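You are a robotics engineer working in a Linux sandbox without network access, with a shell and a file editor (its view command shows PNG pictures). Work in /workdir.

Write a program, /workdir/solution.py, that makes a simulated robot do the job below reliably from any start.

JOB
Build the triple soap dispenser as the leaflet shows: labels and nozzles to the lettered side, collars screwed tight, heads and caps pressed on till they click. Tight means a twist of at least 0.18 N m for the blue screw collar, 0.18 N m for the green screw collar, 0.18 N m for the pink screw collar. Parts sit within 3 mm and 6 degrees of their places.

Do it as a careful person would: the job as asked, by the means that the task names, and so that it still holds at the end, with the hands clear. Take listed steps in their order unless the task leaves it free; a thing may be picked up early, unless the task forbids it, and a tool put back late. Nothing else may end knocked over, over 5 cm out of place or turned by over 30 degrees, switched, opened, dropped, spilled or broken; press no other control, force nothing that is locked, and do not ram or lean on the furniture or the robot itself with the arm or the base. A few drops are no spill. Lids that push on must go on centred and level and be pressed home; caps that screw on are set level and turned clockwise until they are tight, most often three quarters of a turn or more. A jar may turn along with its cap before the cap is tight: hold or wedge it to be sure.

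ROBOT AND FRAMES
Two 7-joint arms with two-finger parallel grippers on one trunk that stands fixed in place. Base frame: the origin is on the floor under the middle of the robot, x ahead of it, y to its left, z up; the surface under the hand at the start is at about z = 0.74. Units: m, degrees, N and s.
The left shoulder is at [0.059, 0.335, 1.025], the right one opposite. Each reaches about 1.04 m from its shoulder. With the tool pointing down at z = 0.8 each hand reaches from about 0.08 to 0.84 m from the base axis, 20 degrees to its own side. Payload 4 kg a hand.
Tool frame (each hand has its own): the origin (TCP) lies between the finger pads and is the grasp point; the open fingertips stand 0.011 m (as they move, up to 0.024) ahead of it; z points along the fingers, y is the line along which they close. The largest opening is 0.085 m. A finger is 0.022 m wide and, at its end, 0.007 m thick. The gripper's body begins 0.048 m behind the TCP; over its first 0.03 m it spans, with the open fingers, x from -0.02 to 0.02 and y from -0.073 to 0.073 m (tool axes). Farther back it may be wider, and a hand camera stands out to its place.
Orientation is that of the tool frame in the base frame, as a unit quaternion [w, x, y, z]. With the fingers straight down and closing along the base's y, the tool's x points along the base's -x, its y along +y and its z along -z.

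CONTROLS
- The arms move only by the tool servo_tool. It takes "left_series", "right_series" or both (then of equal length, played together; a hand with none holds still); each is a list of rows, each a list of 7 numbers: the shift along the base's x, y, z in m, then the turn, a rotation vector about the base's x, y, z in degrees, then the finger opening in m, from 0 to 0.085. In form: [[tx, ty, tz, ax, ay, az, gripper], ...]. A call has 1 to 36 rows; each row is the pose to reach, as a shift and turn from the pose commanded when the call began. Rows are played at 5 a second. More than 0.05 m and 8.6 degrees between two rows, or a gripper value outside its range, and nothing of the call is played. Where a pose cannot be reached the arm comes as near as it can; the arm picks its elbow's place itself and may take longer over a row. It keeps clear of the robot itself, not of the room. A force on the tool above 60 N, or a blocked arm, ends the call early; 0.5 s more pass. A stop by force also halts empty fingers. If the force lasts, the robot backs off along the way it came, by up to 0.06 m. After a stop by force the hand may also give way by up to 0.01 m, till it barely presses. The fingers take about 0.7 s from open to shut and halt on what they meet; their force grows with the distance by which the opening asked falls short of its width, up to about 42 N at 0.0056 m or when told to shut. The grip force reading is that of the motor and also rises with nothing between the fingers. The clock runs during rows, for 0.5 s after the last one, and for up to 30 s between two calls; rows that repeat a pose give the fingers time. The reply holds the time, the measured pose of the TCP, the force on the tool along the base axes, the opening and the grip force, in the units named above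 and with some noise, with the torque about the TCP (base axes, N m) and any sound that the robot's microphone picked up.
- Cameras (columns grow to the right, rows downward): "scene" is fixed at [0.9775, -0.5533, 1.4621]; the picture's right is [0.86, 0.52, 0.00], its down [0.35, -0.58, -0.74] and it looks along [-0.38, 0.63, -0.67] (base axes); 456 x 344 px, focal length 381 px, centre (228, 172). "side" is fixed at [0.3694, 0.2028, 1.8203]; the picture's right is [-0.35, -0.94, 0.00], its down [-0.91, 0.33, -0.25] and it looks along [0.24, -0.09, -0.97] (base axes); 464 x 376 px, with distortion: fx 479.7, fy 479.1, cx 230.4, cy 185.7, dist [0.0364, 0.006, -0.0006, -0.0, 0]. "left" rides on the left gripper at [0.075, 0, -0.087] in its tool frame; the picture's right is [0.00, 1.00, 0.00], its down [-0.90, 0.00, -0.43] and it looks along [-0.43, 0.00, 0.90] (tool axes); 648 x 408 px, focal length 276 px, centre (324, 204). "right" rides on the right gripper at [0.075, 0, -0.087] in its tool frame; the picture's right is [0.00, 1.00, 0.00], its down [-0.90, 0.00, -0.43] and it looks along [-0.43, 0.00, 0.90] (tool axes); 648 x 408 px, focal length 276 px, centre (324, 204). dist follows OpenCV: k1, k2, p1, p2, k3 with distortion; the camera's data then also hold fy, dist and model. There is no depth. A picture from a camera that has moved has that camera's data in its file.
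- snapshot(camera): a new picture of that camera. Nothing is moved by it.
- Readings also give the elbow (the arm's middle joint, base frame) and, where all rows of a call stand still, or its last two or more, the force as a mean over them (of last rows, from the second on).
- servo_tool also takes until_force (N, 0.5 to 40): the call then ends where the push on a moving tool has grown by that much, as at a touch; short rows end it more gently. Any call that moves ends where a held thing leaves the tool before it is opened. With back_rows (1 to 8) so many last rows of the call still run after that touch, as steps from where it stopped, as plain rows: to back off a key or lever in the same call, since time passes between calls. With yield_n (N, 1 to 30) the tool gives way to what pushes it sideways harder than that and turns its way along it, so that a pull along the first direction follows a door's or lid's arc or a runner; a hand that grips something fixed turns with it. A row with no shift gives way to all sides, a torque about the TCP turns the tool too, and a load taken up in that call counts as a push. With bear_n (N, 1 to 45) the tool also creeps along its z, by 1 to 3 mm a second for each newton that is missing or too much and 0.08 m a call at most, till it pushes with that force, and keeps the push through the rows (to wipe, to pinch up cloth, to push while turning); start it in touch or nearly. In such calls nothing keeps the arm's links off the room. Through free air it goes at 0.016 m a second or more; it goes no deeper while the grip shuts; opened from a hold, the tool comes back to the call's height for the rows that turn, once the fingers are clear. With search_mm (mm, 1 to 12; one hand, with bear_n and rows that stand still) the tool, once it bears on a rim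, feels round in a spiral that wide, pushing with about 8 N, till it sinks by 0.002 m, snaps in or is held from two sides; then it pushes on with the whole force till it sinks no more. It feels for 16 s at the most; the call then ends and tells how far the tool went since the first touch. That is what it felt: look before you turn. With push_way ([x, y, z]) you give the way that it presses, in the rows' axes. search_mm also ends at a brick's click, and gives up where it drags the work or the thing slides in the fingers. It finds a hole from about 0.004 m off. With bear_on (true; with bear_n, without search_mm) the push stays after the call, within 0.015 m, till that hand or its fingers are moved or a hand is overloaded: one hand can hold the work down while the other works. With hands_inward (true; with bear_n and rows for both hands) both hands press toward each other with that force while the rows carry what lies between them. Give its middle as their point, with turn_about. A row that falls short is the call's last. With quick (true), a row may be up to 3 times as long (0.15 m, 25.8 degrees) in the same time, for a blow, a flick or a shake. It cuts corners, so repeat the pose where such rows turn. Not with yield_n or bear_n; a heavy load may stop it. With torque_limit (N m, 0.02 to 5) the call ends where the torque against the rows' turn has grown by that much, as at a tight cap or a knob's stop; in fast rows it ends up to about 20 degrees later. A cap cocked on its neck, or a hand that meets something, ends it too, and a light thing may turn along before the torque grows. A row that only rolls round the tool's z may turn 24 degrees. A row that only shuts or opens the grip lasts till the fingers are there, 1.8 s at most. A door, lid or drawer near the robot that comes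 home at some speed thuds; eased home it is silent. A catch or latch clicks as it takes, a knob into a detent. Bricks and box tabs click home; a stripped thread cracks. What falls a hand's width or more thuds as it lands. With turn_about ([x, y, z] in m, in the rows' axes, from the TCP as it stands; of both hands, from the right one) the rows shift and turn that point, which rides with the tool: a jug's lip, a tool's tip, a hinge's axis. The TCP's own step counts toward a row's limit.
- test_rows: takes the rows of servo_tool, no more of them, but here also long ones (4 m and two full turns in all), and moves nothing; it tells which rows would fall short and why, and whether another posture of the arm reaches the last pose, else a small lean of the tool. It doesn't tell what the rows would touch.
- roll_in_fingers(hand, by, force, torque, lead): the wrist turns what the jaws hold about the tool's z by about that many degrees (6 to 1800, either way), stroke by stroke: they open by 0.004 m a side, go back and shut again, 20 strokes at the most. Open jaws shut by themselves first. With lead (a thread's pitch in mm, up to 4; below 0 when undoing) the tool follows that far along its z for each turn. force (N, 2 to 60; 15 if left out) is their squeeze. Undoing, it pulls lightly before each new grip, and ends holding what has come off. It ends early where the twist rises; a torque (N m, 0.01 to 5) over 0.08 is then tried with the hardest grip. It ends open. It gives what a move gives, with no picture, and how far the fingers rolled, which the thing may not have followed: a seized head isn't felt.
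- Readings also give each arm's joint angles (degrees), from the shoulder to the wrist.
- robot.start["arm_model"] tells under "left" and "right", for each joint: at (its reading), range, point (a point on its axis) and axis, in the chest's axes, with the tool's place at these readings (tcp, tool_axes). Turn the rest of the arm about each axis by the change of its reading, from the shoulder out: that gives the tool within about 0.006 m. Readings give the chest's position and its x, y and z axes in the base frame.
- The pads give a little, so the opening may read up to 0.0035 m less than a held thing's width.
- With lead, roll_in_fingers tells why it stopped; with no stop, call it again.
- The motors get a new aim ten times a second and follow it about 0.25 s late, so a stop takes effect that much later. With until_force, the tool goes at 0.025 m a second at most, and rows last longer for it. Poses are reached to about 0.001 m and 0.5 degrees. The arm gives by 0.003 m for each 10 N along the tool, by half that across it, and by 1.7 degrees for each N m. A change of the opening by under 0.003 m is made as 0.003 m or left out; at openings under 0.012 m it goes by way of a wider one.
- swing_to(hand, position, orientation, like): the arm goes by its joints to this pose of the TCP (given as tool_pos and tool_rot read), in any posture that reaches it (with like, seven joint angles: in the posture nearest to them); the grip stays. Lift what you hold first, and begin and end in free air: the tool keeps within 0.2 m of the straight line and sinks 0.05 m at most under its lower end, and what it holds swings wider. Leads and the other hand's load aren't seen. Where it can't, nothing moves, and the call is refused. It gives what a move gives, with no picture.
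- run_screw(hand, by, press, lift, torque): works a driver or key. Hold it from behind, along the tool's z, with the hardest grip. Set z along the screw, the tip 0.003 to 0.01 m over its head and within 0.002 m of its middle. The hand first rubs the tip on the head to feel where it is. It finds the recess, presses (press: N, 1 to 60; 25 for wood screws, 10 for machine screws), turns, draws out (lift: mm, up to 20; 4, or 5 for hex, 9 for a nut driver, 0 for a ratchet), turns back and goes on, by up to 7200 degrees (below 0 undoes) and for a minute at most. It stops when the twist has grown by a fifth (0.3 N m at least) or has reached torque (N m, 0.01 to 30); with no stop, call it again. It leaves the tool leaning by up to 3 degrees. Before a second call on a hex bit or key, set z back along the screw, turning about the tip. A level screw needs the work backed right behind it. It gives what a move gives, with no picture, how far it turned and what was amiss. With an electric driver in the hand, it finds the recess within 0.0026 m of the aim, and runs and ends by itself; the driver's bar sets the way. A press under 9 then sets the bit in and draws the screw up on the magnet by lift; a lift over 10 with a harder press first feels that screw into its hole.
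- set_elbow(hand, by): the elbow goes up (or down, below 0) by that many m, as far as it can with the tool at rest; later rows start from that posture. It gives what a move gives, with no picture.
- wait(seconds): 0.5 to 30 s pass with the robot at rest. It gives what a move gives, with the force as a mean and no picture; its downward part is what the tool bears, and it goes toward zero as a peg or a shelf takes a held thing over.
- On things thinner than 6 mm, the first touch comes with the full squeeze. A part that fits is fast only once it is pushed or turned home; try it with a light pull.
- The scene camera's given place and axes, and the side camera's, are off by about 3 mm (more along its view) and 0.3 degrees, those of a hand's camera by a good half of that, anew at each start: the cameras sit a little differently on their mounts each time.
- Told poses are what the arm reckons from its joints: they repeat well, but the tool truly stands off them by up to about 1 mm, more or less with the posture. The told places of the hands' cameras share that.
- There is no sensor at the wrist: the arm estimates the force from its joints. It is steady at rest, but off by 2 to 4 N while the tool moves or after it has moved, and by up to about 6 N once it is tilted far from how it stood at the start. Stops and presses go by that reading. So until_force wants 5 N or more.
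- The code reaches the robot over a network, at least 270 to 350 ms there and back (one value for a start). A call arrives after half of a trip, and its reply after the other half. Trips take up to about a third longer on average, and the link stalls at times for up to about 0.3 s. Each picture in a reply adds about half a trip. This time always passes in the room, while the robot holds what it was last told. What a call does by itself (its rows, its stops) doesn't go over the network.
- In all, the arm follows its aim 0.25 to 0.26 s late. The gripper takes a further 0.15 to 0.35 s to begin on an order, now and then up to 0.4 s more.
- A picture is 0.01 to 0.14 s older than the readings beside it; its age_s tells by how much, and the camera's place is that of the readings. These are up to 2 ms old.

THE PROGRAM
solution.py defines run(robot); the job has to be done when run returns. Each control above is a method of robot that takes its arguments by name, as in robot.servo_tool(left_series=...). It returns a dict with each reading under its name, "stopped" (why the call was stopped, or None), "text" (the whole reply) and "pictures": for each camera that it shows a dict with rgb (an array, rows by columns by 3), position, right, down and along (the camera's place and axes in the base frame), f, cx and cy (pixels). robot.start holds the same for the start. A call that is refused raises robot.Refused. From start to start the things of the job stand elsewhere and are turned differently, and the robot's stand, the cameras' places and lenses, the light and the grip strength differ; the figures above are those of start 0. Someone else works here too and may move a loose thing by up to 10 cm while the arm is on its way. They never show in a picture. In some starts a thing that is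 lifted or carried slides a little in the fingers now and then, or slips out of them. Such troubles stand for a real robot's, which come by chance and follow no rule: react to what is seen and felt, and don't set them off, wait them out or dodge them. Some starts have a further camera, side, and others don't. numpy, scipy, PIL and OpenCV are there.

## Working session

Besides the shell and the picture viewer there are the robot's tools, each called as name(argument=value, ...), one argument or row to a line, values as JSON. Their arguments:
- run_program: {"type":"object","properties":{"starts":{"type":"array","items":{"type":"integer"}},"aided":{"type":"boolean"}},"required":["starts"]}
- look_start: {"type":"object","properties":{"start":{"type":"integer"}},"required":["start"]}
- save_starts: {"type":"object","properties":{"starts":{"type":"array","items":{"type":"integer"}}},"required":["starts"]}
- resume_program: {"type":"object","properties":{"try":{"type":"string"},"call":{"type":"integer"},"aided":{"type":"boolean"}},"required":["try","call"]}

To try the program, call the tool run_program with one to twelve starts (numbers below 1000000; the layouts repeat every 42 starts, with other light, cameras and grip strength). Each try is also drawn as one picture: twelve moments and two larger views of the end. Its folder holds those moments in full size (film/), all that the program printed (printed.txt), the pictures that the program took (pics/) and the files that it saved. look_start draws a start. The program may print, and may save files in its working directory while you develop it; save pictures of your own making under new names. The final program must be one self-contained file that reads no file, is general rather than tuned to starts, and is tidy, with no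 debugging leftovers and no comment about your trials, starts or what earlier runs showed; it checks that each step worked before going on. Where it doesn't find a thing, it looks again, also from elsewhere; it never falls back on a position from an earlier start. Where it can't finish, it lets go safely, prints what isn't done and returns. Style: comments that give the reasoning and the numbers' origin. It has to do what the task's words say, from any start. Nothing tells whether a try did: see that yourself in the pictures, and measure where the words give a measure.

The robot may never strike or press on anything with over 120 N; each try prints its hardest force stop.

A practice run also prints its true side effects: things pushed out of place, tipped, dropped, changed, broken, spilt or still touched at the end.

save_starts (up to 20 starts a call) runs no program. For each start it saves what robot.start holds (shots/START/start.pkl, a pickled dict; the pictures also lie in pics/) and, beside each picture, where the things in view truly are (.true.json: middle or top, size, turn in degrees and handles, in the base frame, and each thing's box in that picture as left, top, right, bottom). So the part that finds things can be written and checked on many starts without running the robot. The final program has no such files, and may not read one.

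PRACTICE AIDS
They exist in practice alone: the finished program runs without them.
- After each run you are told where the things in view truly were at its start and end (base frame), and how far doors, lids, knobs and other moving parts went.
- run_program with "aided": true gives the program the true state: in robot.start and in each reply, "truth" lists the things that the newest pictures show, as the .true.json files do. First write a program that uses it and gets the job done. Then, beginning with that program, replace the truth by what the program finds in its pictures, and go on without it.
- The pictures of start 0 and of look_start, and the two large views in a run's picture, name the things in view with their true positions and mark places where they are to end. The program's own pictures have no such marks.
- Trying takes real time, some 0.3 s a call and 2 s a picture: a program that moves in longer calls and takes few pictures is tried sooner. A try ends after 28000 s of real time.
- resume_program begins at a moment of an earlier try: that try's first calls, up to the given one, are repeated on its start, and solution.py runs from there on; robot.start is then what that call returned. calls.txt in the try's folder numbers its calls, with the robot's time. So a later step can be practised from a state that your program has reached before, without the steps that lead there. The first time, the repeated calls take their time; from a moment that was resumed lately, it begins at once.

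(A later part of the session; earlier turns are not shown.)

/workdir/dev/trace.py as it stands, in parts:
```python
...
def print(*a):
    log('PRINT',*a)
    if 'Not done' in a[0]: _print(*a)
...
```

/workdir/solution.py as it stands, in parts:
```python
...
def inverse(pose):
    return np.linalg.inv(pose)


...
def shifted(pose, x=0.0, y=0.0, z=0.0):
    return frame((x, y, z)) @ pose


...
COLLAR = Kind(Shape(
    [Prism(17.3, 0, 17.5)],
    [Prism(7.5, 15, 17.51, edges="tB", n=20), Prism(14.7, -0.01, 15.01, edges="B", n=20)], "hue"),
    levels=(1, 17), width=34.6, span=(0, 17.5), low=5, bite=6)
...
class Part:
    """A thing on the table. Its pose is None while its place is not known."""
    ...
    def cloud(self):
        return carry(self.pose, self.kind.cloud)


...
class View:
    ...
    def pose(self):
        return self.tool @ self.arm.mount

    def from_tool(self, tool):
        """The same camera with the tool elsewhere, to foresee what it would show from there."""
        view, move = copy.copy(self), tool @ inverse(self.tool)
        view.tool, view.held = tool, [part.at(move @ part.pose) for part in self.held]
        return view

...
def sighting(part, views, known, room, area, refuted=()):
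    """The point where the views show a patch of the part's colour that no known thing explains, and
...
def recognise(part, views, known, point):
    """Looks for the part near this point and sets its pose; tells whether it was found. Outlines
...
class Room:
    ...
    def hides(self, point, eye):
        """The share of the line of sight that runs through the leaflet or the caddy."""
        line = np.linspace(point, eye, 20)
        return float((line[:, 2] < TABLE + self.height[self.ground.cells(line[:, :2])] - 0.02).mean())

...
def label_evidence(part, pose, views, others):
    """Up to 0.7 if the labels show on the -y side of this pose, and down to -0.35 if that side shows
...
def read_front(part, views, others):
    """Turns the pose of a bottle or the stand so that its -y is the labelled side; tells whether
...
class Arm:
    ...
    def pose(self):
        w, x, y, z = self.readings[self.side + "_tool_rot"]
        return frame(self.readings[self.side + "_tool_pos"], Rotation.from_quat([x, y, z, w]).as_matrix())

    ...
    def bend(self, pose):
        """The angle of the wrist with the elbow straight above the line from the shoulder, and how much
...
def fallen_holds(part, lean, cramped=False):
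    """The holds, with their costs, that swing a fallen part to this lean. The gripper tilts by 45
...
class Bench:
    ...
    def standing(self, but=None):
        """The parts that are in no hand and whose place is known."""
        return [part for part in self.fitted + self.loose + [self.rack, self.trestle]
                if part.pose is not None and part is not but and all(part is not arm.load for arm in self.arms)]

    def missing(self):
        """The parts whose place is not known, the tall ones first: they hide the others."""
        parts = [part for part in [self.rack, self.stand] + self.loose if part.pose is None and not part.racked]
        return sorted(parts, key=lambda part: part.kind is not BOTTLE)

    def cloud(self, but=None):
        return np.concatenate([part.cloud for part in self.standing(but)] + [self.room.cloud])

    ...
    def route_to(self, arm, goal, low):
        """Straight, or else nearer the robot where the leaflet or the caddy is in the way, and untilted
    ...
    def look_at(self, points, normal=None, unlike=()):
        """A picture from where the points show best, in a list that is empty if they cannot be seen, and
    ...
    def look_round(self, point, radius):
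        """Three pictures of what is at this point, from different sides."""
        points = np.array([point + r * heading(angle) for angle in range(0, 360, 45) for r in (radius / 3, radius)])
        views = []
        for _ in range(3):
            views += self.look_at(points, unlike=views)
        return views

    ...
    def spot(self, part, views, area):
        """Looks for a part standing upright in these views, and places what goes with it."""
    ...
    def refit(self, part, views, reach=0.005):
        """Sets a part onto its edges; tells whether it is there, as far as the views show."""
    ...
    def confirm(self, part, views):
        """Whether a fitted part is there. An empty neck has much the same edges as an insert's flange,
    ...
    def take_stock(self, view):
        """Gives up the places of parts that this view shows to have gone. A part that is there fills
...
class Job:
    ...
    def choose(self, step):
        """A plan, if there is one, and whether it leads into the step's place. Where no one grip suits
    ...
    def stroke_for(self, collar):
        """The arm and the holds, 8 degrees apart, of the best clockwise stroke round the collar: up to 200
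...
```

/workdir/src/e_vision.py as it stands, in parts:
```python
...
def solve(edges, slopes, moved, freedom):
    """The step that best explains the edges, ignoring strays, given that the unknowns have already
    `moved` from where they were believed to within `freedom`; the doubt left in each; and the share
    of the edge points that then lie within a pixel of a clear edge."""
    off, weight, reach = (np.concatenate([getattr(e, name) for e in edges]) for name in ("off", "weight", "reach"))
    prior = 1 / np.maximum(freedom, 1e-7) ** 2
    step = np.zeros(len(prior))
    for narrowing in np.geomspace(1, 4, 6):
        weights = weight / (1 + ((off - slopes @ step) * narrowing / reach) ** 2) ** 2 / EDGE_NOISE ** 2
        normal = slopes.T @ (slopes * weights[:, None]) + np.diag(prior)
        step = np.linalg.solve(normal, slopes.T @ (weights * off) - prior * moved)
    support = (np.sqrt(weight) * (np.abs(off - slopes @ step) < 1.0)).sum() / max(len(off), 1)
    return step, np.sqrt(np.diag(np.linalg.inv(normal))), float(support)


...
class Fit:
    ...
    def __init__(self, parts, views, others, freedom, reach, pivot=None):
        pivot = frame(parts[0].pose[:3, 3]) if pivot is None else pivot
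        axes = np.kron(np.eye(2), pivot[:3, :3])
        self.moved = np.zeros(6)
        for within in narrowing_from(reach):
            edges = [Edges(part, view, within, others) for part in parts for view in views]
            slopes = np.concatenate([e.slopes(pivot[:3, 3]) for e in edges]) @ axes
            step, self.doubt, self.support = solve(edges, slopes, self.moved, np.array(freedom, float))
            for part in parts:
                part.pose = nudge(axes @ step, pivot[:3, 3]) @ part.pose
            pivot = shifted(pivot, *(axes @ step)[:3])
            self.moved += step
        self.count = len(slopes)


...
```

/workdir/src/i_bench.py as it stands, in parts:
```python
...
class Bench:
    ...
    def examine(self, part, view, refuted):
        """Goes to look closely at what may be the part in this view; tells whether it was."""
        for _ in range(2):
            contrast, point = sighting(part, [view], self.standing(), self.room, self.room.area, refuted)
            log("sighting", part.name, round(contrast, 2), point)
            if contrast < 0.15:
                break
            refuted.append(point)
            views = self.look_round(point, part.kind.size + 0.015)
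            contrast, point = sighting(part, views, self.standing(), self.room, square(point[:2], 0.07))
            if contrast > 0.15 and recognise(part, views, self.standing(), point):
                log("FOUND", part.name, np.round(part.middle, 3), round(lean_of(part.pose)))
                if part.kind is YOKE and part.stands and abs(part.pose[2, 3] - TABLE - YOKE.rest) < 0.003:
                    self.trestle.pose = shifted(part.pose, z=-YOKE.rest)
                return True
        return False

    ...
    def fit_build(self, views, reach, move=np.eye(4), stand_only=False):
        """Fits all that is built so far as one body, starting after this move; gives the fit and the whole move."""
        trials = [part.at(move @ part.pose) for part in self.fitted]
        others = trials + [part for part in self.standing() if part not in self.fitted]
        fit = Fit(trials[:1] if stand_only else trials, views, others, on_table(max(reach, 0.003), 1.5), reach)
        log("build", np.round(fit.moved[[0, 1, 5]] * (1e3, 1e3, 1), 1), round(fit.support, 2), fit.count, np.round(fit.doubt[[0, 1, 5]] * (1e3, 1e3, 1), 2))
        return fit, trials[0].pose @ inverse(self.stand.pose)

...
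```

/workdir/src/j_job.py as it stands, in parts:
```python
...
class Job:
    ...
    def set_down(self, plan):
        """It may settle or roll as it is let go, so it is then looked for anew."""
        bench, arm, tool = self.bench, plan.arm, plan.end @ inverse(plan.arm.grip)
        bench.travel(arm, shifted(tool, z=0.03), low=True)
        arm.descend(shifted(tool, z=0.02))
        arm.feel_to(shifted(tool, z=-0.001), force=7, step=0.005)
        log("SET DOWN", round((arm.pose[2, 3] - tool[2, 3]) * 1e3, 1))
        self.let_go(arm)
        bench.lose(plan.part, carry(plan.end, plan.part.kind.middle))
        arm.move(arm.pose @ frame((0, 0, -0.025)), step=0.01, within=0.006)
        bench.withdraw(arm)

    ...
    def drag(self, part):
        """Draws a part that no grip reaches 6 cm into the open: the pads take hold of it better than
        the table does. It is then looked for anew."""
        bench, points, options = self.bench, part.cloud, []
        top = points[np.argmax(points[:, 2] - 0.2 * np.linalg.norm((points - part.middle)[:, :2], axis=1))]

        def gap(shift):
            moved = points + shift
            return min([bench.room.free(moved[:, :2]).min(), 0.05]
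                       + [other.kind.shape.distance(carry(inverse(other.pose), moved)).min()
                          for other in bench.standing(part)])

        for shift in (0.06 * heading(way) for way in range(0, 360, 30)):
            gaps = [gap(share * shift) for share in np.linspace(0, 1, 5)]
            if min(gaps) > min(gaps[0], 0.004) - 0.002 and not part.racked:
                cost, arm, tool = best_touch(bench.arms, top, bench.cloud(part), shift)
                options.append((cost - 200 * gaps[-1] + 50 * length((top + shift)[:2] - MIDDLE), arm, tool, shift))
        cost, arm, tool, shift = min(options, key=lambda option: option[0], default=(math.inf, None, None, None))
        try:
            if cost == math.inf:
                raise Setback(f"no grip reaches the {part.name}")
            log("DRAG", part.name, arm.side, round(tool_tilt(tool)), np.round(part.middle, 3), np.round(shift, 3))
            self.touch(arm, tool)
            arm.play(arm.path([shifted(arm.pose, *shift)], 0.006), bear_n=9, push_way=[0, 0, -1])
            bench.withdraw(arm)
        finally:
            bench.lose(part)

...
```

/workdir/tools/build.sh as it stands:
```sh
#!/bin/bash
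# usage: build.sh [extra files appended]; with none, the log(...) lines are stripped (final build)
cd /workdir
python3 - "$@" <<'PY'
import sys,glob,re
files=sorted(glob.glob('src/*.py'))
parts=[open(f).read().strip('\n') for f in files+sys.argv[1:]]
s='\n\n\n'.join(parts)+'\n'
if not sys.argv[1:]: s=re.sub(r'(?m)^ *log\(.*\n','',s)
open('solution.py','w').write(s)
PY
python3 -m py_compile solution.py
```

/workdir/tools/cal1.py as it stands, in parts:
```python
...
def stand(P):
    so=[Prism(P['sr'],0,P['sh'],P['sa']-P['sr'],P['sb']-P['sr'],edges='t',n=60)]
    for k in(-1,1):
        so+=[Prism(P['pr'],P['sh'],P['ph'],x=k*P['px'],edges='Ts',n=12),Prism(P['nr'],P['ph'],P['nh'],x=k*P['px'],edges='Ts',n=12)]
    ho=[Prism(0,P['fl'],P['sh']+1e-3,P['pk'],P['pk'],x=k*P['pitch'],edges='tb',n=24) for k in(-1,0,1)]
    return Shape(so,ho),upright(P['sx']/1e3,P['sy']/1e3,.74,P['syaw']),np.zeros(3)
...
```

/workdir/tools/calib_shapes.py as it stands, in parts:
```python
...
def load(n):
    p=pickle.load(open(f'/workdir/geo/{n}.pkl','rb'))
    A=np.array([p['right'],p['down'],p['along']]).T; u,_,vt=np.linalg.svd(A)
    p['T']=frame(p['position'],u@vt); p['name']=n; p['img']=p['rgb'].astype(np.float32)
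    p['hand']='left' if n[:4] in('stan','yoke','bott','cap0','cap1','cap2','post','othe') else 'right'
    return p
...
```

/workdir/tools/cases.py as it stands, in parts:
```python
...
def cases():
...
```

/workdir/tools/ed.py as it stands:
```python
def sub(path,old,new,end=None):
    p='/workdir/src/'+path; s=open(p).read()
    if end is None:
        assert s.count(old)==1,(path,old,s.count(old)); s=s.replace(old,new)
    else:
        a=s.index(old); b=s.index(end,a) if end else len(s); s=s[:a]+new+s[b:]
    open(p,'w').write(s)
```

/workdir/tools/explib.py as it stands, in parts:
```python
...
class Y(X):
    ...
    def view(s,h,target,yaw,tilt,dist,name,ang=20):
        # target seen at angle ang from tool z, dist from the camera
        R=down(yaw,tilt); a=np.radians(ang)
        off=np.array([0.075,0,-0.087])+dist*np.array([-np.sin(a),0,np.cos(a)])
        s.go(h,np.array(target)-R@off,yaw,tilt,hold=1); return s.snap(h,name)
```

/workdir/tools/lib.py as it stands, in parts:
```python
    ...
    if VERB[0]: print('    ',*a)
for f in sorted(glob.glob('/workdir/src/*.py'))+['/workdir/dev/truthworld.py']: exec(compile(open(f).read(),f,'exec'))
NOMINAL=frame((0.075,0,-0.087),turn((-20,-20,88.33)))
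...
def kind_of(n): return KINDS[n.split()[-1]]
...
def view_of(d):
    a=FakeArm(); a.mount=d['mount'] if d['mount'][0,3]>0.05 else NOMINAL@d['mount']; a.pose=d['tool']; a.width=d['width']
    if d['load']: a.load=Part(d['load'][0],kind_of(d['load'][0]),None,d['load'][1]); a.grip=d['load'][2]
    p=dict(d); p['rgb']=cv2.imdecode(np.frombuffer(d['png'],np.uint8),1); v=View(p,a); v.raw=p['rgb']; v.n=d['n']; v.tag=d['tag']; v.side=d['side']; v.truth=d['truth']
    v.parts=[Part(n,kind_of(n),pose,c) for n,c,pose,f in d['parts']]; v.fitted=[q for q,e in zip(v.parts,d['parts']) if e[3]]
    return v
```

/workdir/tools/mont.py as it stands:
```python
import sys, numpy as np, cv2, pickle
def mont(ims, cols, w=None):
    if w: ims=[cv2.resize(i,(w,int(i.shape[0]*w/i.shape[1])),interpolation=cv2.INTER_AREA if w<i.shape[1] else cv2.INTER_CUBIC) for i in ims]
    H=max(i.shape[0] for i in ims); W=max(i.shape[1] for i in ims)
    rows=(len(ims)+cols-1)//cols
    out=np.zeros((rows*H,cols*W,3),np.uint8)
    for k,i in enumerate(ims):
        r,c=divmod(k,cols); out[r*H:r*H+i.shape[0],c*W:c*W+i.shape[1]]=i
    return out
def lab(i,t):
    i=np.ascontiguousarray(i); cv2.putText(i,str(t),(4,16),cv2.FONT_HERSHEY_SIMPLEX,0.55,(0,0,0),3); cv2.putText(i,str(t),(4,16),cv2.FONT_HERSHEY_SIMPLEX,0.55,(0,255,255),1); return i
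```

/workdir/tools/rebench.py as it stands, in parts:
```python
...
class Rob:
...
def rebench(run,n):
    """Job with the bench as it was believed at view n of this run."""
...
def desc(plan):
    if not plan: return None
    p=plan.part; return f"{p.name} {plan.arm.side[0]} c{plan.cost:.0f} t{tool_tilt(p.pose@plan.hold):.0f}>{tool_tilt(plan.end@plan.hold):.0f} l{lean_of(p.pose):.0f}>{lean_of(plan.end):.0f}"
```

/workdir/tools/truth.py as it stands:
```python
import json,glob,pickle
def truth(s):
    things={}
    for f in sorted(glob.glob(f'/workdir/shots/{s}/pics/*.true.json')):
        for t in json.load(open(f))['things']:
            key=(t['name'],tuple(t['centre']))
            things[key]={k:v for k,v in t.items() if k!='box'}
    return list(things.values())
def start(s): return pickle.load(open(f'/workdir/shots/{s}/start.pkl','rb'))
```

```bash
cd /workdir && export OMP_NUM_THREADS=1 OPENBLAS_NUM_THREADS=1 && sed -i "s#glob.glob('/workdir/src/\*.py')#glob.glob('/workdir/'+os.environ.get('SRC','src')+'/*.py')#" tools/lib.py && cat > tools/regress.py <<'EOF'
exec(open('/workdir/tools/rebench.py').read())
def dg(x): return np.round(float(np.sum(np.asarray(x,float)*np.cos(np.arange(np.size(x))).reshape(np.shape(x)))),6)
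for run,ns in (('036_start131',(16,45,68)),('035_start133',(30,96))):
    for n in ns:
        job,b,D=rebench(run,n)
        print(run,n,'room',dg(b.room.cloud),dg(b.room.gaps),dg(b.room.free(np.random.RandomState(0).rand(50,2))),b.room.hides(np.array([.7,.5,.75]),np.array([.9,.6,.9])))
        k=len(b.fitted)-1; step=job.steps[k]; plan,direct=job.choose(step); print(desc(plan),round(plan.cost,6),dg(plan.hold),dg(plan.end))
        arm=plan.arm; print('route',dg(b.route_to(arm,shifted(plan.part.pose@plan.hold,z=.1),False).poses),arm.bend(arm.pose))
        picks=[]; b.travel=lambda a,t,low=False: picks.append(t)
        for a in b.arms: a.look=lambda a=a: a.view.from_tool(picks[-1])
        b.look_round(plan.part.middle,.03); print('looks',dg(picks))
        arm.load=plan.part; arm.grip=inverse(plan.hold); arm.opening=0
        print('low',dg(b.route_to(arm,shifted(plan.end@plan.hold,z=.06),True).poses)); b.look_at(b.stand.cloud[::30]); print(dg(picks[-1])); arm.load=None
        v=view_of(D[n]); print(b.refit(plan.part,[v]),dg(plan.part.pose),[b.confirm(p,[v]) for p in b.fitted[1:]]); b.take_stock(v); print(len(b.missing()))
        for p in b.fitted:
            if p.kind is COLLAR: print('stroke',dg(job.stroke_for(p)[1])); break
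    V=[view_of(d) for d in D if d['tag']=='survey']; b2=Job(Rob(start(0))).bench; b2.room=b.room
    print('spot',[dg(p.pose) for p in b2.missing()[:8] if b2.spot(p,V,b.room.area)],read_front(b2.stand,V,b2.standing()),[label_evidence(p,p.pose,V,b2.standing()) for p in b2.loose[:3]])
C=pickle.load(open('/workdir/cases.pkl','rb'))
class R:
    def free(s,xy): return np.ones(xy.shape[:-1])
for c in C[::9]:
    V=[view_of(d) for d in c['ds']]; K=kind_of(c['name'])
    p=Part(c['name'],K,None,{'cap':'black','insert':'white','yoke':'slate'}.get(c['name'],c['name'].split()[0])); known=V[0].parts
    amount,pt=sighting(p,V,known,R(),(*(c['c'][:2]-.06),*(c['c'][:2]+.06))); ok=recognise(p,V,known,pt)
    print(c['name'],round(amount,6),ok and dg(p.pose),ok and not K.flats and [dg([h for _,h in fallen_holds(p,0,cr)]) for cr in (False,True)])
EOF
(SRC=src_v5 python3 tools/regress.py > /tmp/old.txt 2>&1 &  python3 tools/regress.py > /tmp/new.txt 2>&1; wait); sleep 5; diff /tmp/old.txt /tmp/new.txt && echo same; wc -l /tmp/new.txt; tail -3 /tmp/new.txt
python3 - <<'EOF'
import ast,builtins,re,collections
s=open('/workdir/solution.py').read(); t=ast.parse(s)
names=collections.Counter(re.findall(r'[A-Za-z_]\w*',re.sub(r'(?s)""".*?"""|#[^\n]*','',s)))
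for n in ast.walk(t):
    if isinstance(n,(ast.FunctionDef,ast.ClassDef)) and names[n.name]<2: print('unused',n.name)
    if isinstance(n,ast.Attribute) and isinstance(n.ctx,ast.Store) and names[n.attr]<2: print('unused attr',n.attr)
    if isinstance(n,ast.FunctionDef):
        st={x.id for x in ast.walk(n) if isinstance(x,ast.Name) and isinstance(x.ctx,ast.Store)}|{a.arg for a in n.args.args}
        ld={x.id for x in ast.walk(n) if isinstance(x,ast.Name) and isinstance(x.ctx,ast.Load)}
        if st-ld-{'_','self'}: print('unused local',n.name,st-ld-{'_','self'})
import symtable
top=symtable.symtable(s,'s','exec'); G={x.get_name() for x in top.get_symbols() if x.is_assigned() or x.is_imported() or x.is_namespace()}
def walk(tb):
    for x in tb.get_symbols():
        if x.is_global() and x.get_name() not in G and not hasattr(builtins,x.get_name()): print('undefined',tb.get_name(),x.get_name())
    for c in tb.get_children(): walk(c)
walk(top); print([g for g in G if names[g]<2])
EOF
```

```text
19c19
< route -0.905745 (63.39139996434686, 60.40755219036348)
---
> route -0.905745 (63.39139996434686, 60.407552190363475)
36c36
< route -0.394105 (96.0747253516974, 52.51739975550613)
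---
> route -0.394105 (96.0747253516974, 52.517399755506126)
48 /tmp/new.txt
cap 0.52273 -0.825341 [np.float64(-0.974919), np.float64(-0.445688)]
green head 0.687673 -1.593621 [np.float64(0.0), np.float64(0.0)]
green collar 0.528921 -1.848468 [np.float64(-4.730292), np.float64(14.131047)]
unused local likely_moves {'row'}
unused attr doubt
undefined top self
undefined top part
[]
```

```bash
cd /workdir && export OMP_NUM_THREADS=1 OPENBLAS_NUM_THREADS=1 && cat > /tmp/t4.py <<'EOF'
exec(open('/workdir/tools/ed.py').read())
sub('e_vision.py','''    `moved` from where they were believed to within `freedom`; the doubt left in each; and the share
    of the edge points that then lie within a pixel of a clear edge."""
''','''    `moved` from where they were believed to within `freedom`; and the share of the edge points that
    then lie within a pixel of a clear edge."""
''')
sub('e_vision.py','''    return step, np.sqrt(np.diag(np.linalg.inv(normal))), float(support)
''','''    return step, float(support)
''')
sub('e_vision.py','step, self.doubt, self.support = solve','step, self.support = solve')
sub('i_bench.py',', np.round(fit.doubt[[0, 1, 5]] * (1e3, 1e3, 1), 2))',')')
sub('i_bench.py','''        """Goes to look closely at what may be the part in this view; tells whether it was."""
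''','''        """Goes to look closely at what may be the part in this view; tells whether it was. A part in
        plain sight gives a contrast of about 0.5, so 0.15 also lets in one that is half hidden."""
''')
sub('j_job.py','''        """Draws a part that no grip reaches 6 cm into the open: the pads take hold of it better than
        the table does. It is then looked for anew."""
''','''        """Draws a part that no grip reaches 6 cm into the open by bearing on it: the pads take hold of it
        better than the table does. It is then looked for anew."""
''')
sub('j_job.py','''        """It may settle or roll as it is let go, so it is then looked for anew."""
''','''        """Lowers the load till it touches. It may settle or roll as it is let go, so it is looked for anew."""
''')
EOF
python3 /tmp/t4.py && python3 tools/regress.py > /tmp/new.txt 2>&1; diff /tmp/old.txt /tmp/new.txt | grep -c '^>'; tools/build.sh && awk 'length>120' solution.py | wc -l && rm -rf src_v6 && cp -r src src_v6; md5sum solution.py
```

```text
2
0
2a189a277dffb667350a13ef7cfb6459  solution.py
```

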